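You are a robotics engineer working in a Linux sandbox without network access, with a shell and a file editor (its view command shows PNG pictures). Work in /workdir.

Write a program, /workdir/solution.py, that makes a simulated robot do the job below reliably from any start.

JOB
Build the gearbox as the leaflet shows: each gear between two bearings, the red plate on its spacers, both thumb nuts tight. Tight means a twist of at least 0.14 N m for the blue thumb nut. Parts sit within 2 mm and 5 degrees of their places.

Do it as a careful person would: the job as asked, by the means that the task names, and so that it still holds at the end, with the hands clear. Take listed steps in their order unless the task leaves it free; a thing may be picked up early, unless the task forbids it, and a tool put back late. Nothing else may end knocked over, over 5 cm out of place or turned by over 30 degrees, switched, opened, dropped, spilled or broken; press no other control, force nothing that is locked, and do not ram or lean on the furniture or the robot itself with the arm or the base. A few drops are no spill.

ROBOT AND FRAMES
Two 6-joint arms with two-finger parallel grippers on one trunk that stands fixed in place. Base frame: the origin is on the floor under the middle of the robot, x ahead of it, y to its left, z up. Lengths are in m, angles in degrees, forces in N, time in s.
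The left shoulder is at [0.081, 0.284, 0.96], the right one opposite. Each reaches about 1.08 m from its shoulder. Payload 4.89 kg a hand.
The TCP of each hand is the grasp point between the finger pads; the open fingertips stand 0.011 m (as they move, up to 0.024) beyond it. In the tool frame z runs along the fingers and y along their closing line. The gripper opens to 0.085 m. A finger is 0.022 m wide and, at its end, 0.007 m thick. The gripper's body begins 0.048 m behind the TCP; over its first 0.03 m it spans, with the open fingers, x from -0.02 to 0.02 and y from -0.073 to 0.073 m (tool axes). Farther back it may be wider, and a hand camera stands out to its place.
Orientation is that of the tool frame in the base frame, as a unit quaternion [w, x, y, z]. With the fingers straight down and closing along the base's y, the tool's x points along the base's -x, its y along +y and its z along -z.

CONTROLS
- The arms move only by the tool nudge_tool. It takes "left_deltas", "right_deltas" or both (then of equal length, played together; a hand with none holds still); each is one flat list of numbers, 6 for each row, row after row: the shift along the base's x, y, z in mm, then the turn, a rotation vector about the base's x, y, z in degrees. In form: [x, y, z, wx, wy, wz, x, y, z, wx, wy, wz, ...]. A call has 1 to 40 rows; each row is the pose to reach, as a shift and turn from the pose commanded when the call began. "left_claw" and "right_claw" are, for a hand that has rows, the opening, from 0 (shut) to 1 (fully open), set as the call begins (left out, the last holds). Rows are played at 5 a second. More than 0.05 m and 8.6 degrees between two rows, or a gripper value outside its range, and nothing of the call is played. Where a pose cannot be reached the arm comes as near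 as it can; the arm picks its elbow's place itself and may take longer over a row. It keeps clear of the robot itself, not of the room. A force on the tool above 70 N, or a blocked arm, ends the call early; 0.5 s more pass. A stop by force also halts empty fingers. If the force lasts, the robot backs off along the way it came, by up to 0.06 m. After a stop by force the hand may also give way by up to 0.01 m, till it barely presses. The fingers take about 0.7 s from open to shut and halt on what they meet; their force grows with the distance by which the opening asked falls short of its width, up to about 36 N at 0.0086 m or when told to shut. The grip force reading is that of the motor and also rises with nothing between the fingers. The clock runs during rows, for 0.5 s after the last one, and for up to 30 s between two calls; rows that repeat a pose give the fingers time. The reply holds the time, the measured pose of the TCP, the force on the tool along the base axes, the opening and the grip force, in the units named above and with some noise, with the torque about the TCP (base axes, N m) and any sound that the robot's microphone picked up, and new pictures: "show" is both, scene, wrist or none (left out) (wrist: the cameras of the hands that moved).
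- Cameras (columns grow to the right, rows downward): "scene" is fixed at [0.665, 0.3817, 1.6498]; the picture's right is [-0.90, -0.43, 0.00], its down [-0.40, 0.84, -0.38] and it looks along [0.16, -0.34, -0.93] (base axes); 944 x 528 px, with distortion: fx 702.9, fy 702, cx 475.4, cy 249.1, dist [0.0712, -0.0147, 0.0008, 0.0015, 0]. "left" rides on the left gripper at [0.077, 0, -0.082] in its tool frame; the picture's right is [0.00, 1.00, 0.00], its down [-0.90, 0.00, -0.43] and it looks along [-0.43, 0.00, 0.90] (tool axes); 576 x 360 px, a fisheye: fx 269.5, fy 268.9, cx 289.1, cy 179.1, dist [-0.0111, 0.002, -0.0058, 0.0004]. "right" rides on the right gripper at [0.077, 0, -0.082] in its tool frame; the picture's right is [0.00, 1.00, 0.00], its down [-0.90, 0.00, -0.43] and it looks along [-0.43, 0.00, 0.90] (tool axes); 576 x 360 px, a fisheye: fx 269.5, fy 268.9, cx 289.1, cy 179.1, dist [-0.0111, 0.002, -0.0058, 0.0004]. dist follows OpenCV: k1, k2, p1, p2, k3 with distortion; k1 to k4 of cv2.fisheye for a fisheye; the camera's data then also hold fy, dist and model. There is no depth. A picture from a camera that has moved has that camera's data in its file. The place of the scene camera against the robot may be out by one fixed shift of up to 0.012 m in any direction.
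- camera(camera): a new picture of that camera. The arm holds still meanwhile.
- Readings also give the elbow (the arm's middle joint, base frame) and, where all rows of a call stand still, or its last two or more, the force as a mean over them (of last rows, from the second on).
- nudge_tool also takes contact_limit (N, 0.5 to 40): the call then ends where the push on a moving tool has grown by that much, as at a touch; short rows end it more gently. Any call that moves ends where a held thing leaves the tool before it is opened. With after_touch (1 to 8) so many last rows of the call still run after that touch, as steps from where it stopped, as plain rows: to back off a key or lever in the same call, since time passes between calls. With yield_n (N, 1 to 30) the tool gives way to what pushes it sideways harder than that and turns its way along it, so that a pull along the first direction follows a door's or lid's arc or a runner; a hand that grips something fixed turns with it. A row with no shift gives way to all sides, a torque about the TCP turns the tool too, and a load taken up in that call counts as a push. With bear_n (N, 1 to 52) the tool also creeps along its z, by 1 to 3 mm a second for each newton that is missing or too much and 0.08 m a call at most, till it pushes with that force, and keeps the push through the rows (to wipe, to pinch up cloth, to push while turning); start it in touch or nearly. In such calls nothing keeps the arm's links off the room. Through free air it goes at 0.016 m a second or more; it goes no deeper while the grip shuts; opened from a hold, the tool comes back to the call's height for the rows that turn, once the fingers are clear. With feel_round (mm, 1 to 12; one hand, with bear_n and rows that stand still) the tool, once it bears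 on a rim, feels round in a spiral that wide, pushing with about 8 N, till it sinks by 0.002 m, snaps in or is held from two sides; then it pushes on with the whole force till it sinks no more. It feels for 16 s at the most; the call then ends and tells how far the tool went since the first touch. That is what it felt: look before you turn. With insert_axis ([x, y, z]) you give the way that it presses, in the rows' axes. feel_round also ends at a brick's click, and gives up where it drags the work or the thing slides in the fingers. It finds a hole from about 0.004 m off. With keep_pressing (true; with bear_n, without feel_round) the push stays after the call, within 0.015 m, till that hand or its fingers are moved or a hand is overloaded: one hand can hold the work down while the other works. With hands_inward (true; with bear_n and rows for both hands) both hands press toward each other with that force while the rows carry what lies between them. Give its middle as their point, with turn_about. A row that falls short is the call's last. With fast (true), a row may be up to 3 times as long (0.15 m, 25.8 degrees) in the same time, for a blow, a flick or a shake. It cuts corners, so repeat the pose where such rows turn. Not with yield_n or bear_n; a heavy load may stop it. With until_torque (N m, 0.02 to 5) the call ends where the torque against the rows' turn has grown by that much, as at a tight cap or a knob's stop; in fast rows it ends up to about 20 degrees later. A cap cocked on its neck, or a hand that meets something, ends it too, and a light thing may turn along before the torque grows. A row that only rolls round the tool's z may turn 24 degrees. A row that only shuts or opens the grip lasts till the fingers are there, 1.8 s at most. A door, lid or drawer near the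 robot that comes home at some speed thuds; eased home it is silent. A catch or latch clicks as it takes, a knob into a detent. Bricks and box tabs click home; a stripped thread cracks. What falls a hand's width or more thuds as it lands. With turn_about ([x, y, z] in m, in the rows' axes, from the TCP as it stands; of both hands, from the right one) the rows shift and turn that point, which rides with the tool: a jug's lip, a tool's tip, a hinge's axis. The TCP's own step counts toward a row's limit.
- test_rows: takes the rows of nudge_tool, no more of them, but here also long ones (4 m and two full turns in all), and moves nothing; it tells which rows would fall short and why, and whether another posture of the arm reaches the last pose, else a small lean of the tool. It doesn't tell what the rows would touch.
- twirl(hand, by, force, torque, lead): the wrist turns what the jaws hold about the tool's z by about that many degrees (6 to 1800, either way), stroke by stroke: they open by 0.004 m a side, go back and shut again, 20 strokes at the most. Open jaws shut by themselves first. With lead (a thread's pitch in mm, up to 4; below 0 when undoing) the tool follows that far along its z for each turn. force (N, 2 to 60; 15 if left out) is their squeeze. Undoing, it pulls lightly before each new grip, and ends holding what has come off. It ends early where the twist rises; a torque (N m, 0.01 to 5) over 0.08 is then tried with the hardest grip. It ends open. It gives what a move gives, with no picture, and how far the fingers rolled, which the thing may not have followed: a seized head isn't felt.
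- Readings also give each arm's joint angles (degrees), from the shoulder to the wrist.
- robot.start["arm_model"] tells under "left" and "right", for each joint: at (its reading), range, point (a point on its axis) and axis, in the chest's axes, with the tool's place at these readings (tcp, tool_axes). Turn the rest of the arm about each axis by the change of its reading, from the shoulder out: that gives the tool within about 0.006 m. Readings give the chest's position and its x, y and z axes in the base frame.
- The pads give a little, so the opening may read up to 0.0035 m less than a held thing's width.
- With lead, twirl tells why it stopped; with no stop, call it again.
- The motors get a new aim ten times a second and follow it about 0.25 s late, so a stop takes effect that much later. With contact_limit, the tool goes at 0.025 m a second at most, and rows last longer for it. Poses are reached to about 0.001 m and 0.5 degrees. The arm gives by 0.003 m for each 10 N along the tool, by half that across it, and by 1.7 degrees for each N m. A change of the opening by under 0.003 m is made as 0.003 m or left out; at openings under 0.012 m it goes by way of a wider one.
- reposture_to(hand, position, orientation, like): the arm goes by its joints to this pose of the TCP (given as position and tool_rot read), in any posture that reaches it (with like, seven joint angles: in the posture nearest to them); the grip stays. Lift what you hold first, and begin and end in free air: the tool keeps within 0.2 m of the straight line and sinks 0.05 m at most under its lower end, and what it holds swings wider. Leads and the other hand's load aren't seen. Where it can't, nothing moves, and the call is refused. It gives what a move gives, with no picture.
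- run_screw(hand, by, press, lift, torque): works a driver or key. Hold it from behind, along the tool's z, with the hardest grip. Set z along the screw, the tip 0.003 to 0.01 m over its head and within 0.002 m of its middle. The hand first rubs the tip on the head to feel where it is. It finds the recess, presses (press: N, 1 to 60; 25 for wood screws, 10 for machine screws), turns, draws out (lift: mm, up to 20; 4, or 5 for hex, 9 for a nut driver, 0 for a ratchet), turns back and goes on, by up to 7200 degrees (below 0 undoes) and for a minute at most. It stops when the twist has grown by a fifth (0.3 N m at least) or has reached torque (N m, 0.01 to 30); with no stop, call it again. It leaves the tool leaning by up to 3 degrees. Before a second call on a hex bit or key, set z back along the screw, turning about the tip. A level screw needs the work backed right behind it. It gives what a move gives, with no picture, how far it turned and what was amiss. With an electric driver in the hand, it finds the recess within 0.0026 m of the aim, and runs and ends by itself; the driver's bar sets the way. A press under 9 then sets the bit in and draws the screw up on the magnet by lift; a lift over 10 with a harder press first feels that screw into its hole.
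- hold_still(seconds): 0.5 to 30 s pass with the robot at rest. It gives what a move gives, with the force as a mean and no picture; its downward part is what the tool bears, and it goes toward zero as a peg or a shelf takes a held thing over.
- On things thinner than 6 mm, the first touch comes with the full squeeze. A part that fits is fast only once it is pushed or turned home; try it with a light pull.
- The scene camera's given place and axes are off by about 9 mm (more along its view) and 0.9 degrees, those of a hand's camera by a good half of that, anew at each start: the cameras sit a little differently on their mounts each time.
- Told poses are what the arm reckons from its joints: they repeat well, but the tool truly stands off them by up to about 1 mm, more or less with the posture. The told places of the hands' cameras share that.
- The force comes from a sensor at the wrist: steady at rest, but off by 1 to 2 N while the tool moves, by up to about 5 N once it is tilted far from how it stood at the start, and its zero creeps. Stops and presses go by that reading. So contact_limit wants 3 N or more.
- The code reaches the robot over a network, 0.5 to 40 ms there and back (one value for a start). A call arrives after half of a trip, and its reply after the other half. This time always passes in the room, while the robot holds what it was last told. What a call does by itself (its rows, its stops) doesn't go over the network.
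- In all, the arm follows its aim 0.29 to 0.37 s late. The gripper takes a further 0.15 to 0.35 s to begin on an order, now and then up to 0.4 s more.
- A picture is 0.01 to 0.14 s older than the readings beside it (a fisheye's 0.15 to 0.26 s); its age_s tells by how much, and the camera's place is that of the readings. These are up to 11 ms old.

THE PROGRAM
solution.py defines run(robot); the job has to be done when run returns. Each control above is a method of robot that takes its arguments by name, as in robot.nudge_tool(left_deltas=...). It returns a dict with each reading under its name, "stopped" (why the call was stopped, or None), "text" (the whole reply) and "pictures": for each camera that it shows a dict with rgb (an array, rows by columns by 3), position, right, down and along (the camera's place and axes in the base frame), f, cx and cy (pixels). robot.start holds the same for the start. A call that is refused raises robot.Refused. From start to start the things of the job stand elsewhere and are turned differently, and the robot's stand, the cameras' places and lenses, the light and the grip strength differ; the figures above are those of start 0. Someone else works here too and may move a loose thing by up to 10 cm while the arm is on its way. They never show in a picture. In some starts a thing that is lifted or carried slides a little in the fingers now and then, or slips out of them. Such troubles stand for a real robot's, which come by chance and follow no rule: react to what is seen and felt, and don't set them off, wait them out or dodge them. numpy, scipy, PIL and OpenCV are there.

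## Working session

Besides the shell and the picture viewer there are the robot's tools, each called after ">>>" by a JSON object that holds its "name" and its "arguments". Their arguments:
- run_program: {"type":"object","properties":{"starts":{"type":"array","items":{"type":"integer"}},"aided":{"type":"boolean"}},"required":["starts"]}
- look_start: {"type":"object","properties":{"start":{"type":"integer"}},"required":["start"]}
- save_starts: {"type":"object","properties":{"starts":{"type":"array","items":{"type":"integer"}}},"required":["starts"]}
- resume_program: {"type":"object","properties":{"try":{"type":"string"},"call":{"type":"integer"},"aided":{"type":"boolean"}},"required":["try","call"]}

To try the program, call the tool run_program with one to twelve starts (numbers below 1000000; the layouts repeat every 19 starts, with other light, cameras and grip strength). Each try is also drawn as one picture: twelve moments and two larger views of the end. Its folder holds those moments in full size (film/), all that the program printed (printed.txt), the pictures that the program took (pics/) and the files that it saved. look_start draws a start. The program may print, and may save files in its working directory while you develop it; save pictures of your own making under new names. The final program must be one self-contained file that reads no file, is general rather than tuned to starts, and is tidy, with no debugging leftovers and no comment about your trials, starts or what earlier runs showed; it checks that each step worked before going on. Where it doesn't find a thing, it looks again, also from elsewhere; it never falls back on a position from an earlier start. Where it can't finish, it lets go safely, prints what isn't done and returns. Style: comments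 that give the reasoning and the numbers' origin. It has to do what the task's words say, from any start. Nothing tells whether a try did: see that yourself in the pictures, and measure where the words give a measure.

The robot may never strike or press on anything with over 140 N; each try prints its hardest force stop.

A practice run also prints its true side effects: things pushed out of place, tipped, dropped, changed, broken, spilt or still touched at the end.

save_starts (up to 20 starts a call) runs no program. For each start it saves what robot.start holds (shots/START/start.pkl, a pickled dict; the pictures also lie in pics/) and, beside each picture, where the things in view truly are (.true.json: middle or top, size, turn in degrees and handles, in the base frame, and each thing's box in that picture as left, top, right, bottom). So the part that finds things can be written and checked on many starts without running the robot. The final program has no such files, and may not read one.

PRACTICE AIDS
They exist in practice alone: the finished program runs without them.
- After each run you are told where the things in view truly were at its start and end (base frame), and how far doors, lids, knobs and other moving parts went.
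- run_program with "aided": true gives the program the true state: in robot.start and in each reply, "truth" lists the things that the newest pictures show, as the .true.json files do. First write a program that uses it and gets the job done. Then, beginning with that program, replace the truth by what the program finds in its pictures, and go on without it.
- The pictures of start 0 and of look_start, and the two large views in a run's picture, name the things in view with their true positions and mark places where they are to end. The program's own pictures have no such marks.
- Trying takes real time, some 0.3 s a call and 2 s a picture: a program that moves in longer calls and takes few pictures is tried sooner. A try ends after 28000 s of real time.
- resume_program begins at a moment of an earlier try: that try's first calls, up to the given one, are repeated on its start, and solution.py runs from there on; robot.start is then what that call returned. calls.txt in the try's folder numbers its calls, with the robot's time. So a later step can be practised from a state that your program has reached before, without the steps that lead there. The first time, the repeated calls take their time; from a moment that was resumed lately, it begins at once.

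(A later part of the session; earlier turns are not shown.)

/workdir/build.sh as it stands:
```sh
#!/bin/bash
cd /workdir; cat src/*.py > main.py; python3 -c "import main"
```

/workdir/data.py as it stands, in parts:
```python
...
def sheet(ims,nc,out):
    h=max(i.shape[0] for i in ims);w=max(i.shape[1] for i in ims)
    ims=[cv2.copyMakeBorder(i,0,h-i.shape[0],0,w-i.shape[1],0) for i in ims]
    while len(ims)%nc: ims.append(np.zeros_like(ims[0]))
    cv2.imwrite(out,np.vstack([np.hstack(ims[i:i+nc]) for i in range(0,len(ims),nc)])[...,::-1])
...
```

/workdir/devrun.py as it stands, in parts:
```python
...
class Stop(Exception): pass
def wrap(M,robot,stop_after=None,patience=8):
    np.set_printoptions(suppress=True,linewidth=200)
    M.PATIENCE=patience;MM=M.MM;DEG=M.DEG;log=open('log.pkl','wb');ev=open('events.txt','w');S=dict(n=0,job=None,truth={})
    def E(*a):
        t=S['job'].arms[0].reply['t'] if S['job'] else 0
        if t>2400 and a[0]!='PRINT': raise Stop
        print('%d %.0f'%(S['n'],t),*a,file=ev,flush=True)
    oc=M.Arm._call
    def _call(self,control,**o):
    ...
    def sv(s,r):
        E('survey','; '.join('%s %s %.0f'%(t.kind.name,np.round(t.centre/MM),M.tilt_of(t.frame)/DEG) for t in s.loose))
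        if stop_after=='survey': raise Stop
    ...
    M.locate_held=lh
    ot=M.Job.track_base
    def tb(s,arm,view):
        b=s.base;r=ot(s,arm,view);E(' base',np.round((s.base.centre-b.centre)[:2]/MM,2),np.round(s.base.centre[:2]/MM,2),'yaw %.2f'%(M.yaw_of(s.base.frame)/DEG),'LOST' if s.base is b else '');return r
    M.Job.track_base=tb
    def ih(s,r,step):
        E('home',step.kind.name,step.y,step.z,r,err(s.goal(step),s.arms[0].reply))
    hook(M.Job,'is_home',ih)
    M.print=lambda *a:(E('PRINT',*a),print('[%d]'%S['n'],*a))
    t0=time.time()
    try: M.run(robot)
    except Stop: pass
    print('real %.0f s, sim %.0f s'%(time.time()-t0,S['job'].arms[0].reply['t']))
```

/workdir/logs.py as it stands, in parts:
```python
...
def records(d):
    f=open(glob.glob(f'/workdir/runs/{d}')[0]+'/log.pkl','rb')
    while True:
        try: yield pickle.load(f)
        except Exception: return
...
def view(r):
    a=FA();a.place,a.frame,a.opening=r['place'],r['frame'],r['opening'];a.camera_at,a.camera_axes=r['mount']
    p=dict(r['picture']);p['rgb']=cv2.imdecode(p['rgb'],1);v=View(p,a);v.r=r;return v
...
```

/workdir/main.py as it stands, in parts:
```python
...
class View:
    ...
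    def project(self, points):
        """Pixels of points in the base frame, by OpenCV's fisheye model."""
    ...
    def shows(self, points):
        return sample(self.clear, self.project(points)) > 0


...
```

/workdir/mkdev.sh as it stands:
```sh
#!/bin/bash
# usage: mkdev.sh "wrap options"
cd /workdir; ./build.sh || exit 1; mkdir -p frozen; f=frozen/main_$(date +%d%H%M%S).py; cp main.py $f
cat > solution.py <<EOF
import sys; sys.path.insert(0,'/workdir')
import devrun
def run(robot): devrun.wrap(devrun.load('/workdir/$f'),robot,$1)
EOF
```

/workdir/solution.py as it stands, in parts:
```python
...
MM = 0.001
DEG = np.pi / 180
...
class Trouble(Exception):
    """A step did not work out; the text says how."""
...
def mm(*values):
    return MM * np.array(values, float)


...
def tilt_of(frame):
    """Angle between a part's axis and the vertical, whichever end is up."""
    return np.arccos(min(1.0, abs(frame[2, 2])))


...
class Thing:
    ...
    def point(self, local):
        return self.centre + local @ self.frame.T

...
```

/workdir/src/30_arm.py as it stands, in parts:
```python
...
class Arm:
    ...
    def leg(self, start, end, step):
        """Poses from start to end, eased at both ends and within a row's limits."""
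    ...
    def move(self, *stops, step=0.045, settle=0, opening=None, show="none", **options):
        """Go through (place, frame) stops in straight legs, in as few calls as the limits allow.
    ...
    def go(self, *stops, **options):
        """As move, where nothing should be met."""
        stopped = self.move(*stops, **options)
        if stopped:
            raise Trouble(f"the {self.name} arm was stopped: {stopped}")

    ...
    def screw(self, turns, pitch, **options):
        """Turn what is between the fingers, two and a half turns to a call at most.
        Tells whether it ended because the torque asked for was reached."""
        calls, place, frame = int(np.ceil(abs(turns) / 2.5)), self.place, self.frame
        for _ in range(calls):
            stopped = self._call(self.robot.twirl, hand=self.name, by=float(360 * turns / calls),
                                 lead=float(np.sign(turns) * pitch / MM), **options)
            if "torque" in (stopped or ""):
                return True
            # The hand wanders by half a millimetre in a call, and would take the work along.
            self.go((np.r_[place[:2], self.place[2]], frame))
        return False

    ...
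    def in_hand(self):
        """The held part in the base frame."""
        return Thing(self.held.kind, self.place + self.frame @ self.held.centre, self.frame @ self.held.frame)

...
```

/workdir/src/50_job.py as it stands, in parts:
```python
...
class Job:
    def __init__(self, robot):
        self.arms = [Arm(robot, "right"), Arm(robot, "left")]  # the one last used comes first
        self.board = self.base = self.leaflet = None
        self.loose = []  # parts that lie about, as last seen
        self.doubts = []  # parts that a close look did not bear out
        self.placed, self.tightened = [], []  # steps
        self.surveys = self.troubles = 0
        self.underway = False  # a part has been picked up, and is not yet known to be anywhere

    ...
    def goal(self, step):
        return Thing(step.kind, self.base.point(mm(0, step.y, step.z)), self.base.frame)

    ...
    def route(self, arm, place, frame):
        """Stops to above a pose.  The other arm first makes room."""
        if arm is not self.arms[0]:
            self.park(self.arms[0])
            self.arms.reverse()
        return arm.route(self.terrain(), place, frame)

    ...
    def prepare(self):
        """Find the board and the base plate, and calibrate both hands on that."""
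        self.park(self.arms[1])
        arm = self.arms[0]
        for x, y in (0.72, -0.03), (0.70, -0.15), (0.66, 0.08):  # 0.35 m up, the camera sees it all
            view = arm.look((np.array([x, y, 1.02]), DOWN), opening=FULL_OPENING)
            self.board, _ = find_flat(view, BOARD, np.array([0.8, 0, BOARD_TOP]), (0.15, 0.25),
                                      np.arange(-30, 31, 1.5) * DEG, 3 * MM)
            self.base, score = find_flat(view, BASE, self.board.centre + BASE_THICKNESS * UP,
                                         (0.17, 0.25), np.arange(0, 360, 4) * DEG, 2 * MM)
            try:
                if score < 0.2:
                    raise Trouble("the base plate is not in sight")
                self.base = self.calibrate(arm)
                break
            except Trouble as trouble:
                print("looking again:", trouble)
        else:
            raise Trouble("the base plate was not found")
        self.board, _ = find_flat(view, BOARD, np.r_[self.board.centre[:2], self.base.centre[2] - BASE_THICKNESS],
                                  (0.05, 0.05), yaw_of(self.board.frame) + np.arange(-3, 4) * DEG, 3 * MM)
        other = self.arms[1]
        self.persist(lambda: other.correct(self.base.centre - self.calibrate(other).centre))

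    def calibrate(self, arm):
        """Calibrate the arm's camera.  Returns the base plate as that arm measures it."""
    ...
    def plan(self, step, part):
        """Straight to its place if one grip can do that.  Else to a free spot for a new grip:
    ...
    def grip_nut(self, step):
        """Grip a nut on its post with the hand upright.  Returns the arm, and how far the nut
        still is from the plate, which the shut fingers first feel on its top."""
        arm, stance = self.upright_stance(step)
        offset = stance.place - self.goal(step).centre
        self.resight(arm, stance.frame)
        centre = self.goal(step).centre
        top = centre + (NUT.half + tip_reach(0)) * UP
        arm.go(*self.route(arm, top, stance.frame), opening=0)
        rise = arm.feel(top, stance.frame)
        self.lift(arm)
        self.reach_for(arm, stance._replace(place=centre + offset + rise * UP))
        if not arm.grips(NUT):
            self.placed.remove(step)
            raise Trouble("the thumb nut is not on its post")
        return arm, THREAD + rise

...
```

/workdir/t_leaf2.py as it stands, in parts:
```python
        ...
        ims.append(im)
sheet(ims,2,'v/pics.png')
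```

```bash
cd /workdir && export OMP_NUM_THREADS=1 OPENBLAS_NUM_THREADS=1 && python3 - <<'E'
p='src/50_job.py';s=open(p).read()
s=s.replace("self.board = self.base = self.leaflet = None","self.board = self.base = self.first_base = self.leaflet = None")
s=s.replace("self.base = self.calibrate(arm)\n","self.base = self.first_base = self.calibrate(arm)\n")
s=s.replace('''        centre = self.goal(step).centre
        top = centre''','''        # The fingers drag the loose gearbox onto their axis, so they aim towards where it first stood.
        centre = self.goal(step).centre
        centre += np.clip(self.first_base.point(mm(0, step.y, step.z)) - centre, -1.5 * MM, 1.5 * MM)
        top = centre''')
open(p,'w').write(s)
p='src/30_arm.py';s=open(p).read()
s=s.replace("two and a half turns to a call at most.","a turn to a call at most.")
s=s.replace("int(np.ceil(abs(turns) / 2.5))","int(np.ceil(abs(turns)))")
s=s.replace("# The hand wanders by half a millimetre in a call, and would take the work along.","# The hand wanders by half a millimetre in a turn, and would take the work along.")
open(p,'w').write(s)
p='devrun.py';s=open(p).read()
s=s.replace("def wrap(M,robot,stop_after=None,patience=8):","def wrap(M,robot,stop_after=None,patience=8,drop=0,tmax=2400,until=None,only=None):")
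s=s.replace("if t>2400","if t>tmax")
s=s.replace("    M.print=lambda","""    rng=np.random.default_rng(int(robot.start['pictures']['right']['rgb'].sum()))
    of=M.Job.fit
    def fit(s,plan,step):
        if rng.random()<drop and (only is None or step.kind.name in only):
            arm=plan.arm;poses=[];last=(arm.place,arm.frame)
            for stop in s.route(arm,plan.put.place,plan.put.frame): poses+=[last]*bool(poses)+arm.leg(last,stop,.045);last=stop
            poses+=[last];k=rng.integers(min(2,len(poses)-1),len(poses))
            arm.go(*s.route(arm,*poses[k]));E('LETGO',step.kind.name,np.round(arm.in_hand().centre/MM))
            arm.move(poses[min(k+3,len(poses)-1)],opening=arm.opening+.008,settle=2)
            raise M.Trouble('let go on purpose')
        return of(s,plan,step)
    M.Job.fit=fit
    oa=M.Job.advance
    def adv(s):
        if until and len(s.placed)>=until: raise Stop
        return oa(s)
    M.Job.advance=adv
    M.print=lambda""")
s=s.replace("""E('survey','; '.join('%s %s %.0f'%(t.kind.name,np.round(t.centre/MM),M.tilt_of(t.frame)/DEG) for t in s.loose))""","""E('survey','; '.join('%s %s %.0f'%(''.join(w[0] for w in t.kind.name.split()),np.round(t.centre/MM).astype(int),M.tilt_of(t.frame)/DEG) for t in s.loose))""")
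open(p,'w').write(s)
E
./mkdev.sh "drop=0.3,tmax=2600"; cat solution.py
```

```text
import sys; sys.path.insert(0,'/workdir')
import devrun
def run(robot): devrun.wrap(devrun.load('/workdir/frozen/main_25222413.py'),robot,drop=0.3,tmax=2600)
```

>>> {"name": "run_program", "arguments": {"starts": [1,2,3,4,5,6,7,8,9,10,11,12], "aided": true}}

```text
start 1: the program ran to its end; ended at 1054 s after 346 calls; force stops 0; side effects: none; picture: runs/026_start1/film.png
truly, at the start (base frame, m): small sealed bearing middle [0.778, 0.236, 0.752], turned -44.0 degrees; small sealed bearing middle [0.79, 0.16, 0.752], turned -90.0 degrees; small gear middle [0.875, 0.225, 0.767], turned -90.0 degrees; small sealed bearing middle [0.718, 0.243, 0.752], turned -177.0 degrees; small sealed bearing middle [0.715, 0.16, 0.752], turned -90.0 degrees; medium gear middle [0.875, 0.155, 0.767], turned -90.0 degrees; large sealed bearing middle [0.79, -0.155, 0.752], turned -90.0 degrees; large sealed bearing middle [0.79, -0.225, 0.752], turned -90.0 degrees; large gear middle [0.875, -0.17, 0.767], turned -90.0 degrees; gearbox top plate middle [0.705, 0.0, 0.76], turned -90.0 degrees; spacer sleeve middle [0.708, -0.12, 0.762], turned -55.0 degrees; spacer sleeve middle [0.645, -0.245, 0.762], turned -128.0 degrees; blue thumb nut middle [0.908, 0.04, 0.755], turned -90.0 degrees; blue thumb nut middle [0.903, -0.029, 0.755], turned -57.0 degrees; gearbox kit board middle [0.79, 0.0, 0.751], turned -90.0 degrees; gearbox base plate middle [0.825, 0.0, 0.777], turned -90.0 degrees
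truly, at the end (base frame, m): small sealed bearing middle [0.778, 0.236, 0.752], turned -44.0 degrees; small gear middle [0.826, 0.046, 0.773], turned -179.0 degrees; small sealed bearing middle [0.718, 0.243, 0.752], turned -177.0 degrees; medium gear middle [0.826, 0.013, 0.773], turned 18.0 degrees; large sealed bearing middle [0.832, -0.069, 0.77], turned -6.0 degrees; large gear middle [0.825, -0.033, 0.773], turned -84.0 degrees; gearbox top plate middle [0.705, 0.0, 0.76], turned -90.0 degrees; spacer sleeve middle [0.708, -0.12, 0.762], turned -55.0 degrees; spacer sleeve middle [0.645, -0.245, 0.762], turned -128.0 degrees; blue thumb nut middle [0.908, 0.04, 0.755], turned -90.0 degrees; blue thumb nut middle [0.906, -0.025, 0.755], turned -51.0 degrees
[54] trouble: let go on purpose
[80] trouble: let go on purpose
[107] trouble: let go on purpose
[161] trouble: let go on purpose
[201] trouble: let go on purpose
[229] trouble: let go on purpose
[248] trouble: no large bearing was found that can be gripped
[266] trouble: no large bearing was found that can be gripped
[287] trouble: the large bearing is not where it was seen
[305] trouble: no large bearing was found that can be gripped
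[323] trouble: no large bearing was found that can be gripped
[343] trouble: the large bearing is not where it was seen
[343] giving up: it failed too often
[346] not done: place large bearing, place small bearing, place small bearing, place spacer, place spacer, place red plate, place thumb nut, place thumb nut, tighten thumb nut, tighten thumb nut
real 1602 s, sim 1054 s

start 2: the program ran to its end; ended at 1390 s after 424 calls; force stops 0; side effects: none; picture: runs/026_start2/film.png
truly, at the start (base frame, m): small sealed bearing middle [0.82, 0.259, 0.752], turned 2.0 degrees; small sealed bearing middle [0.84, 0.21, 0.752], turned -90.0 degrees; small gear middle [0.925, 0.275, 0.767], turned -90.0 degrees; small sealed bearing middle [0.781, 0.27, 0.752], turned 22.0 degrees; small sealed bearing middle [0.765, 0.21, 0.752], turned -90.0 degrees; medium gear middle [0.931, 0.192, 0.764], turned 156.0 degrees; large sealed bearing middle [0.832, -0.122, 0.752], turned -157.0 degrees; large sealed bearing middle [0.84, -0.175, 0.752], turned -90.0 degrees; large gear middle [0.925, -0.12, 0.767], turned -90.0 degrees; gearbox top plate middle [0.755, 0.05, 0.76], turned -90.0 degrees; spacer sleeve middle [1.002, -0.014, 0.754], turned -11.0 degrees; spacer sleeve middle [0.883, -0.182, 0.762], turned 43.0 degrees; blue thumb nut middle [0.958, 0.09, 0.755], turned -90.0 degrees; blue thumb nut middle [0.958, 0.01, 0.755], turned -90.0 degrees
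truly, at the end (base frame, m): small sealed bearing middle [0.875, 0.097, 0.786], turned -170.0 degrees; small gear middle [0.875, 0.097, 0.773], turned 179.0 degrees; small sealed bearing middle [0.875, 0.064, 0.786], turned -154.0 degrees; medium gear middle [0.875, 0.064, 0.773], turned 125.0 degrees; large sealed bearing middle [0.875, 0.019, 0.786], turned -20.0 degrees; large gear middle [0.875, 0.019, 0.773], turned -20.0 degrees; gearbox top plate middle [0.875, 0.051, 0.789], turned -90.0 degrees; spacer sleeve middle [0.876, 0.126, 0.77], turned 49.0 degrees; spacer sleeve middle [0.874, -0.026, 0.77], turned 121.0 degrees; blue thumb nut middle [0.874, -0.025, 0.8], turned -151.0 degrees; blue thumb nut middle [0.875, 0.127, 0.8], turned 167.0 degrees
[67] trouble: the fingers did not close on the small bearing
[159] trouble: let go on purpose
[252] trouble: let go on purpose
[278] trouble: let go on purpose
[309] trouble: let go on purpose
[424] the gearbox is built
real 1604 s, sim 1390 s

start 3: the program ran to its end; ended at 1418 s after 409 calls; force stops 0; side effects: none; picture: runs/026_start3/film.png
truly, at the start (base frame, m): small sealed bearing middle [0.79, 0.225, 0.752], turned -90.0 degrees; small sealed bearing middle [0.783, 0.141, 0.752], turned 100.0 degrees; small gear middle [0.875, 0.225, 0.767], turned -90.0 degrees; small sealed bearing middle [0.715, 0.225, 0.752], turned -90.0 degrees; small sealed bearing middle [0.715, 0.16, 0.752], turned -90.0 degrees; medium gear middle [0.894, 0.135, 0.764], turned -26.0 degrees; large sealed bearing middle [0.79, -0.155, 0.752], turned -90.0 degrees; large sealed bearing middle [0.79, -0.225, 0.752], turned -90.0 degrees; large gear middle [0.867, -0.192, 0.764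], turned 148.0 degrees; gearbox top plate middle [0.705, 0.0, 0.76], turned -90.0 degrees; spacer sleeve middle [0.669, -0.208, 0.762], turned 42.0 degrees; spacer sleeve middle [0.742, -0.142, 0.762], turned -144.0 degrees; blue thumb nut middle [0.908, 0.04, 0.755], turned -90.0 degrees; blue thumb nut middle [0.908, -0.04, 0.755], turned -90.0 degrees; gearbox kit board middle [0.79, 0.0, 0.751], turned -90.0 degrees; gearbox base plate middle [0.825, 0.0, 0.777], turned -90.0 degrees
truly, at the end (base frame, m): small sealed bearing middle [0.825, 0.013, 0.786], turned 180.0 degrees; small sealed bearing middle [0.826, 0.046, 0.786], turned 76.0 degrees; small gear middle [0.826, 0.046, 0.773], turned 76.0 degrees; medium gear middle [0.825, 0.013, 0.773], turned -87.0 degrees; large sealed bearing middle [0.826, -0.032, 0.786], turned -34.0 degrees; large gear middle [0.825, -0.032, 0.773], turned 167.0 degrees; gearbox top plate middle [0.825, 0.001, 0.789], turned -90.0 degrees; spacer sleeve middle [0.825, -0.075, 0.77], turned -66.0 degrees; blue thumb nut middle [0.825, -0.076, 0.8], turned 174.0 degrees; blue thumb nut middle [0.825, 0.076, 0.8], turned 170.0 degrees
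[52] trouble: let go on purpose
[78] trouble: let go on purpose
[131] trouble: let go on purpose
[185] trouble: the fingers did not close on the large bearing
[236] trouble: let go on purpose
[409] the gearbox is built
real 1759 s, sim 1418 s

start 4: the program ran to its end; ended at 1189 s after 361 calls; force stops 0; side effects: none; picture: runs/026_start4/film.png
truly, at the start (base frame, m): small sealed bearing middle [0.79, 0.225, 0.752], turned -90.0 degrees; small sealed bearing middle [0.784, 0.153, 0.752], turned -128.0 degrees; small gear middle [0.89, 0.207, 0.761], turned -39.0 degrees; small sealed bearing middle [0.715, 0.225, 0.752], turned -90.0 degrees; small sealed bearing middle [0.715, 0.16, 0.752], turned -90.0 degrees; medium gear middle [0.875, 0.155, 0.767], turned -90.0 degrees; large sealed bearing middle [0.79, -0.155, 0.752], turned -90.0 degrees; large sealed bearing middle [0.791, -0.212, 0.752], turned -168.0 degrees; large gear middle [0.875, -0.17, 0.767], turned -90.0 degrees; gearbox top plate middle [0.705, 0.0, 0.76], turned -90.0 degrees; spacer sleeve middle [0.688, -0.295, 0.746], turned 178.0 degrees; spacer sleeve middle [0.722, -0.118, 0.762], turned 117.0 degrees; blue thumb nut middle [0.908, 0.04, 0.755], turned -90.0 degrees; blue thumb nut middle [0.908, -0.04, 0.755], turned -90.0 degrees; gearbox kit board middle [0.79, 0.0, 0.751], turned -90.0 degrees; gearbox base plate middle [0.825, 0.0, 0.777], turned -90.0 degrees
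truly, at the end (base frame, m): small sealed bearing middle [0.79, 0.225, 0.752], turned -90.0 degrees; small gear middle [0.825, 0.046, 0.773], turned -88.0 degrees; small sealed bearing middle [0.715, 0.225, 0.752], turned -90.0 degrees; small sealed bearing middle [0.825, 0.046, 0.76], turned -168.0 degrees; medium gear middle [0.825, 0.013, 0.773], turned 82.0 degrees; large sealed bearing middle [0.825, -0.032, 0.76], turned -29.0 degrees; large sealed bearing middle [0.821, -0.06, 0.779], turned -93.0 degrees; large gear middle [0.825, -0.035, 0.774], turned 43.0 degrees; gearbox top plate middle [0.705, 0.0, 0.76], turned -90.0 degrees; spacer sleeve middle [0.688, -0.295, 0.746], turned 178.0 degrees; spacer sleeve middle [0.722, -0.118, 0.762], turned 117.0 degrees; blue thumb nut middle [0.908, 0.04, 0.755], turned -90.0 degrees; blue thumb nut middle [0.908, -0.04, 0.755], turned -90.0 degrees
[40] trouble: let go on purpose
[90] trouble: let go on purpose
[112] trouble: the medium gear is not where it was seen
[133] trouble: the medium gear is not where it was seen
[184] trouble: the right arm was stopped: stopped in row 5 (right hand): the held thing left the tool; the commanded pose is now the measured one
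[225] trouble: let go on purpose
[244] trouble: no large bearing was found that can be gripped
[264] trouble: the large bearing can't be gripped as it lies
[282] trouble: no large bearing was found that can be gripped
[302] trouble: the large bearing is not where it was seen
[322] trouble: the large bearing is not where it was seen
[340] trouble: no large bearing was found that can be gripped
[358] trouble: no large bearing was found that can be gripped
[358] giving up: it failed too often
[361] not done: place large bearing, place small bearing, place small bearing, place spacer, place spacer, place red plate, place thumb nut, place thumb nut, tighten thumb nut, tighten thumb nut
real 1705 s, sim 1189 s

start 5: the program ran to its end; ended at 905 s after 266 calls; force stops 0; side effects: none; picture: runs/026_start5/film.png
truly, at the start (base frame, m): small sealed bearing middle [0.79, 0.175, 0.752], turned -90.0 degrees; small sealed bearing middle [0.804, 0.091, 0.752], turned 148.0 degrees; small gear middle [0.875, 0.175, 0.767], turned -90.0 degrees; small sealed bearing middle [0.715, 0.175, 0.752], turned -90.0 degrees; small sealed bearing middle [0.715, 0.11, 0.752], turned -90.0 degrees; medium gear middle [0.875, 0.105, 0.767], turned -90.0 degrees; large sealed bearing middle [0.79, -0.205, 0.752], turned -90.0 degrees; large sealed bearing middle [0.79, -0.275, 0.752], turned -90.0 degrees; large gear middle [0.875, -0.22, 0.767], turned -90.0 degrees; gearbox top plate middle [0.705, -0.05, 0.76], turned -90.0 degrees; spacer sleeve middle [0.692, -0.301, 0.762], turned 28.0 degrees; spacer sleeve middle [0.88, -0.281, 0.762], turned 78.0 degrees; blue thumb nut middle [0.908, -0.01, 0.755], turned -90.0 degrees; blue thumb nut middle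 [0.908, -0.09, 0.755], turned -90.0 degrees; gearbox kit board middle [0.79, -0.05, 0.751], turned -90.0 degrees; gearbox base plate middle [0.825, -0.05, 0.777], turned -90.0 degrees
truly, at the end (base frame, m): small sealed bearing middle [0.79, 0.175, 0.752], turned -90.0 degrees; small sealed bearing middle [0.804, 0.091, 0.752], turned 148.0 degrees; small gear middle [0.875, 0.175, 0.767], turned -90.0 degrees; small sealed bearing middle [0.825, -0.004, 0.76], turned -165.0 degrees; small sealed bearing middle [0.825, -0.037, 0.76], turned -30.0 degrees; medium gear middle [0.846, -0.014, 0.773], turned -141.0 degrees; large sealed bearing middle [0.79, -0.205, 0.752], turned -90.0 degrees; large sealed bearing middle [0.826, -0.083, 0.76], turned 0.0 degrees; large gear middle [0.875, -0.22, 0.767], turned -90.0 degrees; gearbox top plate middle [0.705, -0.05, 0.76], turned -90.0 degrees; spacer sleeve middle [0.692, -0.301, 0.762], turned 28.0 degrees; spacer sleeve middle [0.88, -0.281, 0.762], turned 78.0 degrees; blue thumb nut middle [0.908, -0.01, 0.755], turned -90.0 degrees; blue thumb nut middle [0.908, -0.09, 0.755], turned -90.0 degrees
[64] trouble: let go on purpose
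[103] trouble: let go on purpose
[132] trouble: the fingers did not close on the medium gear
[151] trouble: no medium gear was found that can be gripped
[169] trouble: no medium gear was found that can be gripped
[196] trouble: the fingers did not close on the medium gear
[217] trouble: the medium gear is not where it was seen
[235] trouble: no medium gear was found that can be gripped
[262] trouble: the fingers did not close on the medium gear
[262] giving up: it failed too often
[266] not done: place medium gear, place small gear, place large gear, place large bearing, place small bearing, place small bearing, place spacer, place spacer, place red plate, place thumb nut, place thumb nut, tighten thumb nut, tighten thumb nut
real 1432 s, sim 905 s

start 6: the program ran to its end; ended at 1124 s after 420 calls; force stops 0; side effects: none; picture: runs/026_start6/film.png
truly, at the start (base frame, m): small sealed bearing middle [0.79, 0.125, 0.752], turned -90.0 degrees; small sealed bearing middle [0.79, 0.06, 0.752], turned -90.0 degrees; small gear middle [0.875, 0.125, 0.767], turned -90.0 degrees; small sealed bearing middle [0.704, 0.12, 0.752], turned -91.0 degrees; small sealed bearing middle [0.715, 0.06, 0.752], turned -90.0 degrees; medium gear middle [0.875, 0.055, 0.767], turned -90.0 degrees; large sealed bearing middle [0.799, -0.269, 0.752], turned -22.0 degrees; large sealed bearing middle [0.79, -0.325, 0.752], turned -90.0 degrees; large gear middle [0.875, -0.27, 0.767], turned -90.0 degrees; gearbox top plate middle [0.705, -0.1, 0.76], turned -90.0 degrees; spacer sleeve middle [0.777, -0.216, 0.762], turned 44.0 degrees; spacer sleeve middle [0.932, -0.302, 0.762], turned 120.0 degrees; blue thumb nut middle [0.908, -0.043, 0.755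], turned -120.0 degrees; blue thumb nut middle [0.908, -0.14, 0.755], turned -90.0 degrees; gearbox kit board middle [0.79, -0.1, 0.751], turned -90.0 degrees; gearbox base plate middle [0.825, -0.1, 0.777], turned -90.0 degrees
truly, at the end (base frame, m): small sealed bearing middle [0.825, -0.054, 0.786], turned -29.0 degrees; small sealed bearing middle [0.825, -0.087, 0.786], turned -7.0 degrees; small gear middle [0.825, -0.054, 0.773], turned -169.0 degrees; small sealed bearing middle [0.825, -0.054, 0.76], turned -105.0 degrees; medium gear middle [0.825, -0.087, 0.773], turned -160.0 degrees; large sealed bearing middle [0.825, -0.132, 0.786], turned 0.0 degrees; large gear middle [0.825, -0.133, 0.773], turned 0.0 degrees; gearbox top plate middle [0.705, -0.1, 0.76], turned -90.0 degrees; spacer sleeve middle [0.84, -0.036, 0.763], turned 75.0 degrees; spacer sleeve middle [0.825, -0.176, 0.77], turned -153.0 degrees; blue thumb nut middle [0.908, -0.043, 0.755], turned -120.0 degrees; blue thumb nut middle [0.908, -0.14, 0.755], turned -90.0 degrees
[65] trouble: let go on purpose
[117] trouble: the left arm was stopped: stopped in row 5 (left hand): the held thing left the tool; the commanded pose is now the measured one
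[185] trouble: let go on purpose
[213] trouble: let go on purpose
[261] trouble: the small bearing did not go in
[323] trouble: the right arm was stopped: stopped in row 4 (right hand): the held thing left the tool; the commanded pose is now the measured one
[354] trouble: let go on purpose
[360] trouble: the right hand met something on its way
[381] trouble: no spacer was found that can be gripped
[386] trouble: the left hand met something on its way
[407] trouble: no spacer was found that can be gripped
[412] trouble: the right hand met something on its way
[417] trouble: the right hand met something on its way
[417] giving up: it failed too often
[420] not done: place spacer, place red plate, place thumb nut, place thumb nut, tighten thumb nut, tighten thumb nut
real 1446 s, sim 1124 s

start 7: the program ran to its end; ended at 1060 s after 323 calls; force stops 0; side effects: none; picture: runs/026_start7/film.png
truly, at the start (base frame, m): small sealed bearing middle [0.79, 0.225, 0.752], turned -90.0 degrees; small sealed bearing middle [0.777, 0.143, 0.752], turned 63.0 degrees; small gear middle [0.875, 0.225, 0.767], turned -90.0 degrees; small sealed bearing middle [0.727, 0.225, 0.752], turned 108.0 degrees; small sealed bearing middle [0.715, 0.16, 0.752], turned -90.0 degrees; medium gear middle [0.875, 0.155, 0.767], turned -90.0 degrees; large sealed bearing middle [0.79, -0.155, 0.752], turned -90.0 degrees; large sealed bearing middle [0.79, -0.225, 0.752], turned -90.0 degrees; large gear middle [0.866, -0.149, 0.764], turned -145.0 degrees; gearbox top plate middle [0.705, 0.0, 0.76], turned -90.0 degrees; spacer sleeve middle [0.625, 0.089, 0.746], turned 98.0 degrees; spacer sleeve middle [0.953, -0.035, 0.754], turned 86.0 degrees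; blue thumb nut middle [0.908, 0.04, 0.755], turned -90.0 degrees; blue thumb nut middle [0.908, -0.04, 0.755], turned -90.0 degrees
truly, at the end (base frame, m): small sealed bearing middle [0.825, 0.046, 0.76], turned 179.0 degrees; small sealed bearing middle [0.825, 0.013, 0.76], turned -17.0 degrees; small gear middle [0.875, 0.225, 0.767], turned -90.0 degrees; small sealed bearing middle [0.727, 0.225, 0.752], turned 109.0 degrees; small sealed bearing middle [0.769, 0.089, 0.752], turned -60.0 degrees; medium gear middle [0.902, -0.027, 0.763], turned 178.0 degrees; large sealed bearing middle [0.825, -0.033, 0.76], turned 26.0 degrees; large sealed bearing middle [0.79, -0.225, 0.752], turned -90.0 degrees; large gear middle [0.866, -0.149, 0.764], turned -145.0 degrees; gearbox top plate middle [0.705, 0.0, 0.76], turned -90.0 degrees; spacer sleeve middle [0.625, 0.089, 0.746], turned 98.0 degrees; spacer sleeve middle [0.953, -0.035, 0.754], turned 86.0 degrees; blue thumb nut middle [0.929, 0.057, 0.759], turned -50.0 degrees; blue thumb nut middle [0.912, -0.049, 0.755], turned -96.0 degrees
[40] trouble: let go on purpose
[66] trouble: the fingers did not close on the large bearing
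[104] trouble: let go on purpose
[157] trouble: let go on purpose
[178] trouble: the medium gear is not where it was seen
[198] trouble: the medium gear is not where it was seen
[218] trouble: the medium gear is not where it was seen
[245] trouble: let go on purpose
[264] trouble: no medium gear was found that can be gripped
[290] trouble: the fingers did not close on the medium gear
[319] trouble: let go on purpose
[319] giving up: it failed too often
[323] not done: place medium gear, place small gear, place large gear, place large bearing, place small bearing, place small bearing, place spacer, place spacer, place red plate, place thumb nut, place thumb nut, tighten thumb nut, tighten thumb nut
real 1772 s, sim 1060 s

start 8: the program ran to its end; ended at 1722 s after 528 calls; force stops 0; side effects: none; picture: runs/026_start8/film.png
truly, at the start (base frame, m): small sealed bearing middle [0.787, 0.256, 0.752], turned -152.0 degrees; small sealed bearing middle [0.792, 0.197, 0.752], turned 83.0 degrees; small gear middle [0.875, 0.275, 0.767], turned -90.0 degrees; small sealed bearing middle [0.715, 0.275, 0.752], turned -90.0 degrees; small sealed bearing middle [0.715, 0.21, 0.752], turned -90.0 degrees; medium gear middle [0.875, 0.205, 0.767], turned -90.0 degrees; large sealed bearing middle [0.79, -0.105, 0.752], turned -90.0 degrees; large sealed bearing middle [0.79, -0.175, 0.752], turned -90.0 degrees; large gear middle [0.875, -0.12, 0.767], turned -90.0 degrees; gearbox top plate middle [0.705, 0.05, 0.76], turned -90.0 degrees; spacer sleeve middle [0.719, -0.207, 0.762], turned 50.0 degrees; spacer sleeve middle [0.644, -0.241, 0.754], turned -141.0 degrees; blue thumb nut middle [0.89, 0.074, 0.755], turned 5.0 degrees;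 blue thumb nut middle [0.908, 0.01, 0.755], turned -90.0 degrees; gearbox kit board middle [0.79, 0.05, 0.751], turned -90.0 degrees; gearbox base plate middle [0.825, 0.05, 0.777], turned -90.0 degrees
truly, at the end (base frame, m): small sealed bearing middle [0.825, 0.098, 0.786], turned 145.0 degrees; small gear middle [0.825, 0.098, 0.773], turned 12.0 degrees; small sealed bearing middle [0.825, 0.065, 0.786], turned -169.0 degrees; medium gear middle [0.824, 0.065, 0.773], turned 149.0 degrees; large sealed bearing middle [0.824, 0.019, 0.786], turned -30.0 degrees; large gear middle [0.825, 0.019, 0.773], turned -11.0 degrees; gearbox top plate middle [0.825, 0.052, 0.789], turned -90.0 degrees; spacer sleeve middle [0.824, -0.024, 0.77], turned 169.0 degrees; blue thumb nut middle [0.824, -0.024, 0.8], turned -94.0 degrees; blue thumb nut middle [0.825, 0.128, 0.8], turned 157.0 degrees
[40] trouble: the right arm was stopped: stopped in row 12 (right hand): the held thing left the tool; the commanded pose is now the measured one
[92] trouble: let go on purpose
[133] trouble: let go on purpose
[174] trouble: let go on purpose
[203] trouble: let go on purpose
[300] trouble: let go on purpose
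[368] trouble: let go on purpose
[397] trouble: the left hand met something on its way
[427] trouble: the fingers did not close on the thumb nut
[528] the gearbox is built
real 2013 s, sim 1722 s

start 9: the program ran to its end; ended at 1069 s after 358 calls; force stops 0; side effects: none; picture: runs/026_start9/film.png
truly, at the start (base frame, m): small sealed bearing middle [0.79, 0.175, 0.752], turned -90.0 degrees; small sealed bearing middle [0.78, 0.1, 0.752], turned 5.0 degrees; small gear middle [0.861, 0.173, 0.764], turned 71.0 degrees; small sealed bearing middle [0.715, 0.175, 0.752], turned -90.0 degrees; small sealed bearing middle [0.724, 0.094, 0.752], turned 56.0 degrees; medium gear middle [0.875, 0.105, 0.767], turned -90.0 degrees; large sealed bearing middle [0.79, -0.205, 0.752], turned -90.0 degrees; large sealed bearing middle [0.79, -0.275, 0.752], turned -90.0 degrees; large gear middle [0.857, -0.208, 0.764], turned -36.0 degrees; gearbox top plate middle [0.705, -0.05, 0.76], turned -90.0 degrees; spacer sleeve middle [0.893, -0.046, 0.762], turned 129.0 degrees; spacer sleeve middle [0.629, -0.204, 0.754], turned -125.0 degrees; blue thumb nut middle [0.908, -0.01, 0.755], turned -90.0 degrees; blue thumb nut middle [0.908, -0.09, 0.755], turned -90.0 degrees; gearbox kit board middle [0.79, -0.05, 0.751], turned -90.0 degrees; gearbox base plate middle [0.825, -0.05, 0.777], turned -90.0 degrees
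truly, at the end (base frame, m): small sealed bearing middle [0.824, -0.029, 0.789], turned -163.0 degrees; small sealed bearing middle [0.825, -0.004, 0.76], turned 65.0 degrees; small gear middle [0.826, -0.004, 0.773], turned -91.0 degrees; small sealed bearing middle [0.738, 0.002, 0.757], turned -77.0 degrees; medium gear middle [0.825, -0.037, 0.773], turned -170.0 degrees; large sealed bearing middle [0.825, -0.083, 0.786], turned -11.0 degrees; large gear middle [0.825, -0.083, 0.773], turned 65.0 degrees; gearbox top plate middle [0.705, -0.05, 0.76], turned -90.0 degrees; spacer sleeve middle [0.893, -0.046, 0.762], turned 129.0 degrees; spacer sleeve middle [0.629, -0.204, 0.754], turned -125.0 degrees; blue thumb nut middle [0.908, -0.01, 0.755], turned -90.0 degrees; blue thumb nut middle [0.908, -0.09, 0.755], turned -90.0 degrees
[85] trouble: the small gear is not where it was seen
[109] trouble: let go on purpose
[179] trouble: let go on purpose
[206] trouble: let go on purpose
[233] trouble: the right hand met something on its way
[259] trouble: the small bearing is not where it was seen
[285] trouble: the right hand met something on its way
[316] trouble: let go on purpose
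[337] trouble: the small bearing is not where it was seen
[355] trouble: no small bearing was found that can be gripped
[355] giving up: it failed too often
[358] not done: place small bearing, place small bearing, place spacer, place spacer, place red plate, place thumb nut, place thumb nut, tighten thumb nut, tighten thumb nut
real 1372 s, sim 1069 s

start 10: the program ran to its end; ended at 962 s after 298 calls; force stops 0; side effects: none; picture: runs/026_start10/film.png
truly, at the start (base frame, m): small sealed bearing middle [0.79, 0.225, 0.752], turned -90.0 degrees; small sealed bearing middle [0.796, 0.147, 0.752], turned -118.0 degrees; small gear middle [0.875, 0.225, 0.767], turned -90.0 degrees; small sealed bearing middle [0.713, 0.207, 0.752], turned -23.0 degrees; small sealed bearing middle [0.715, 0.16, 0.752], turned -90.0 degrees; medium gear middle [0.877, 0.172, 0.764], turned -77.0 degrees; large sealed bearing middle [0.79, -0.155, 0.752], turned -90.0 degrees; large sealed bearing middle [0.79, -0.225, 0.752], turned -90.0 degrees; large gear middle [0.875, -0.17, 0.767], turned -90.0 degrees; gearbox top plate middle [0.705, 0.0, 0.76], turned -90.0 degrees; spacer sleeve middle [0.905, 0.118, 0.762], turned -32.0 degrees; spacer sleeve middle [0.65, -0.054, 0.762], turned 34.0 degrees; blue thumb nut middle [0.894, 0.026, 0.755], turned -72.0 degrees; blue thumb nut middle [0.911, -0.025, 0.755], turned 139.0 degrees
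truly, at the end (base frame, m): small sealed bearing middle [0.79, 0.225, 0.752], turned -90.0 degrees; small gear middle [0.742, 0.011, 0.762], turned 134.0 degrees; small sealed bearing middle [0.713, 0.207, 0.752], turned -23.0 degrees; small sealed bearing middle [0.826, 0.046, 0.76], turned -153.0 degrees; medium gear middle [0.825, 0.014, 0.773], turned 122.0 degrees; large sealed bearing middle [0.825, -0.033, 0.76], turned -11.0 degrees; large sealed bearing middle [0.79, -0.225, 0.752], turned -90.0 degrees; large gear middle [0.875, -0.17, 0.767], turned -90.0 degrees; gearbox top plate middle [0.702, 0.0, 0.76], turned -89.0 degrees; spacer sleeve middle [0.905, 0.118, 0.762], turned -32.0 degrees; spacer sleeve middle [0.65, -0.054, 0.762], turned 34.0 degrees; blue thumb nut middle [0.894, 0.026, 0.755], turned -72.0 degrees; blue thumb nut middle [0.911, -0.025, 0.755], turned 139.0 degrees
[52] trouble: the right arm was stopped: stopped in row 7 (right hand): the held thing left the tool; the commanded pose is now the measured one
[79] trouble: let go on purpose
[145] trouble: let go on purpose
[173] trouble: let go on purpose
[201] trouble: let go on purpose
[223] trouble: the small gear is not where it was seen
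[241] trouble: no small gear was found that can be gripped
[259] trouble: no small gear was found that can be gripped
[277] trouble: no small gear was found that can be gripped
[295] trouble: no small gear was found that can be gripped
[295] giving up: it failed too often
[298] not done: place small gear, place large gear, place large bearing, place small bearing, place small bearing, place spacer, place spacer, place red plate, place thumb nut, place thumb nut, tighten thumb nut, tighten thumb nut
real 1541 s, sim 962 s

start 11: the program ran to its end; ended at 1214 s after 362 calls; force stops 0; side effects: none; picture: runs/026_start11/film.png
truly, at the start (base frame, m): small sealed bearing middle [0.84, 0.275, 0.752], turned -90.0 degrees; small sealed bearing middle [0.84, 0.21, 0.752], turned -90.0 degrees; small gear middle [0.916, 0.257, 0.764], turned 171.0 degrees; small sealed bearing middle [0.765, 0.275, 0.752], turned -90.0 degrees; small sealed bearing middle [0.765, 0.21, 0.752], turned -90.0 degrees; medium gear middle [0.925, 0.205, 0.767], turned -90.0 degrees; large sealed bearing middle [0.84, -0.105, 0.752], turned -90.0 degrees; large sealed bearing middle [0.84, -0.175, 0.752], turned -90.0 degrees; large gear middle [0.925, -0.12, 0.767], turned -90.0 degrees; gearbox top plate middle [0.755, 0.05, 0.76], turned -90.0 degrees; spacer sleeve middle [0.756, -0.074, 0.762], turned -150.0 degrees; spacer sleeve middle [0.702, -0.244, 0.754], turned -48.0 degrees; blue thumb nut middle [0.941, 0.104, 0.755], turned 106.0 degrees; blue thumb nut middle [0.958, 0.01, 0.755], turned -90.0 degrees; gearbox kit board middle [0.84, 0.05, 0.751], turned -90.0 degrees
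truly, at the end (base frame, m): small sealed bearing middle [0.876, 0.097, 0.786], turned -169.0 degrees; small gear middle [0.876, 0.097, 0.773], turned 44.0 degrees; small sealed bearing middle [0.874, 0.064, 0.786], turned -168.0 degrees; medium gear middle [0.874, 0.064, 0.773], turned -150.0 degrees; large sealed bearing middle [0.874, 0.018, 0.786], turned -23.0 degrees; large gear middle [0.874, 0.018, 0.773], turned -22.0 degrees; gearbox top plate middle [0.874, 0.051, 0.789], turned -91.0 degrees; spacer sleeve middle [0.876, 0.127, 0.77], turned -122.0 degrees; blue thumb nut middle [0.872, -0.025, 0.8], turned 3.0 degrees; blue thumb nut middle [0.876, 0.127, 0.8], turned 157.0 degrees
[65] trouble: the left arm was stopped: stopped in row 17 (left hand): the held thing left the tool; the commanded pose is now the measured one
[104] trouble: let go on purpose
[227] trouble: let go on purpose
[284] trouble: let go on purpose
[362] the gearbox is built
real 1415 s, sim 1214 s

start 12: the program ran to its end; ended at 1324 s after 479 calls; force stops 0; side effects: none; picture: runs/026_start12/film.png
truly, at the start (base frame, m): small sealed bearing middle [0.796, 0.216, 0.752], turned -36.0 degrees; small sealed bearing middle [0.79, 0.16, 0.752], turned -90.0 degrees; small gear middle [0.89, 0.208, 0.764], turned 99.0 degrees; small sealed bearing middle [0.714, 0.208, 0.752], turned 8.0 degrees; small sealed bearing middle [0.696, 0.164, 0.752], turned -70.0 degrees; medium gear middle [0.875, 0.155, 0.767], turned -90.0 degrees; large sealed bearing middle [0.79, -0.155, 0.752], turned -90.0 degrees; large sealed bearing middle [0.79, -0.225, 0.752], turned -90.0 degrees; large gear middle [0.875, -0.17, 0.767], turned -90.0 degrees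; gearbox top plate middle [0.705, 0.0, 0.76], turned -90.0 degrees; spacer sleeve middle [0.953, -0.056, 0.754], turned 30.0 degrees; spacer sleeve middle [0.717, -0.293, 0.754], turned 131.0 degrees; blue thumb nut middle [0.927, 0.045, 0.755], turned 17.0 degrees; blue thumb nut middle [0.909, -0.053, 0.755], turned -3.0 degrees; gearbox kit board middle [0.79, 0.0, 0.751], turned -90.0 degrees; gearbox base plate middle [0.825, 0.0, 0.777], turned -90.0 degrees
truly, at the end (base frame, m): small sealed bearing middle [0.825, 0.046, 0.786], turned -125.0 degrees; small gear middle [0.825, 0.046, 0.773], turned 59.0 degrees; small sealed bearing middle [0.825, 0.013, 0.786], turned -71.0 degrees; small sealed bearing middle [0.825, 0.046, 0.76], turned -150.0 degrees; medium gear middle [0.825, 0.013, 0.773], turned 160.0 degrees; large sealed bearing middle [0.825, -0.032, 0.786], turned 1.0 degrees; large gear middle [0.825, -0.032, 0.773], turned -11.0 degrees; gearbox top plate middle [0.825, 0.001, 0.789], turned -90.0 degrees; spacer sleeve middle [0.824, 0.076, 0.77], turned 110.0 degrees; blue thumb nut middle [0.898, 0.065, 0.755], turned -173.0 degrees; blue thumb nut middle [0.825, -0.076, 0.806], turned 77.0 degrees
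[42] trouble: let go on purpose
[68] trouble: let go on purpose
[95] trouble: let go on purpose
[201] trouble: let go on purpose
[243] trouble: let go on purpose
[338] trouble: let go on purpose
[360] trouble: no thumb nut was found that can be gripped
[367] trouble: the left arm was stopped: stopped in row 3 (left hand): the held thing left the tool; the commanded pose is now the measured one
[388] trouble: no thumb nut was found that can be gripped
[410] trouble: no thumb nut was found that can be gripped
[432] trouble: no thumb nut was found that can be gripped
[454] trouble: no thumb nut was found that can be gripped
[476] trouble: no thumb nut was found that can be gripped
[476] giving up: it failed too often
[479] not done: place thumb nut, tighten thumb nut, tighten thumb nut
real 1603 s, sim 1324 s
```

```bash
cd /workdir && export OMP_NUM_THREADS=1 OPENBLAS_NUM_THREADS=1
cat > t_last.py <<'E'
# crops of the nearest views of the last survey about a point
from logs import *
import sys
ims=[]
for a in sys.argv[1:]:
    d,c=a.split(':');c=mm(*map(float,c.split(',')))
    rs=[r for r in records(d) if r['tag']=='survey'][-24:]
    rs.sort(key=lambda r:np.linalg.norm(r['place']+r['frame']@r['mount'][0]-c))
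    k=0
    for r in rs:
        v=view(r)
        if not v.shows(c): continue
        u=v.project(c);im=cv2.getRectSubPix(v.rgb,(110,110),(float(u[0]),float(u[1])))
        im=np.uint8(255*(cv2.resize(im,(300,300),interpolation=cv2.INTER_CUBIC)/255.)**0.8)
        cv2.putText(im,'%s %d'%(d[4:],r['n']),(5,20),0,.6,(255,255,0),2);ims.append(im);k+=1
        if k==1: print(d,[(t['name'],t['centre'],t['tilt']) for t in r['truth'] or [] if np.linalg.norm(t['centre']-c)<.003])
        if k==4: break
sheet(ims,4,'v/pics.png')
E
python3 t_last.py 026_start1:832,-69,770 026_start4:821,-60,779 026_start5:846,-14,773 026_start6:840,-36,763 026_start9:824,-29,789; cp v/pics.png v/pics_a.png;  python3 t_last.py 026_start9:738,2,757 026_start10:742,11,762 026_start12:898,65,755 026_start7:902,-27,763
```

```text
026_start1 [('large sealed bearing', [0.832, -0.069, 0.77], 90)]
026_start4 [('large sealed bearing', [0.821, -0.06, 0.779], 13)]
026_start5 [('medium gear', [0.846, -0.014, 0.773], 49)]
026_start6 []
026_start9 [('small sealed bearing', [0.824, -0.029, 0.789], 43)]
026_start9 [('small sealed bearing', [0.738, 0.002, 0.757], 150)]
026_start10 [('small gear', [0.742, 0.011, 0.762], 90)]
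026_start12 [('blue thumb nut', [0.898, 0.065, 0.755], 180)]
026_start7 []
```

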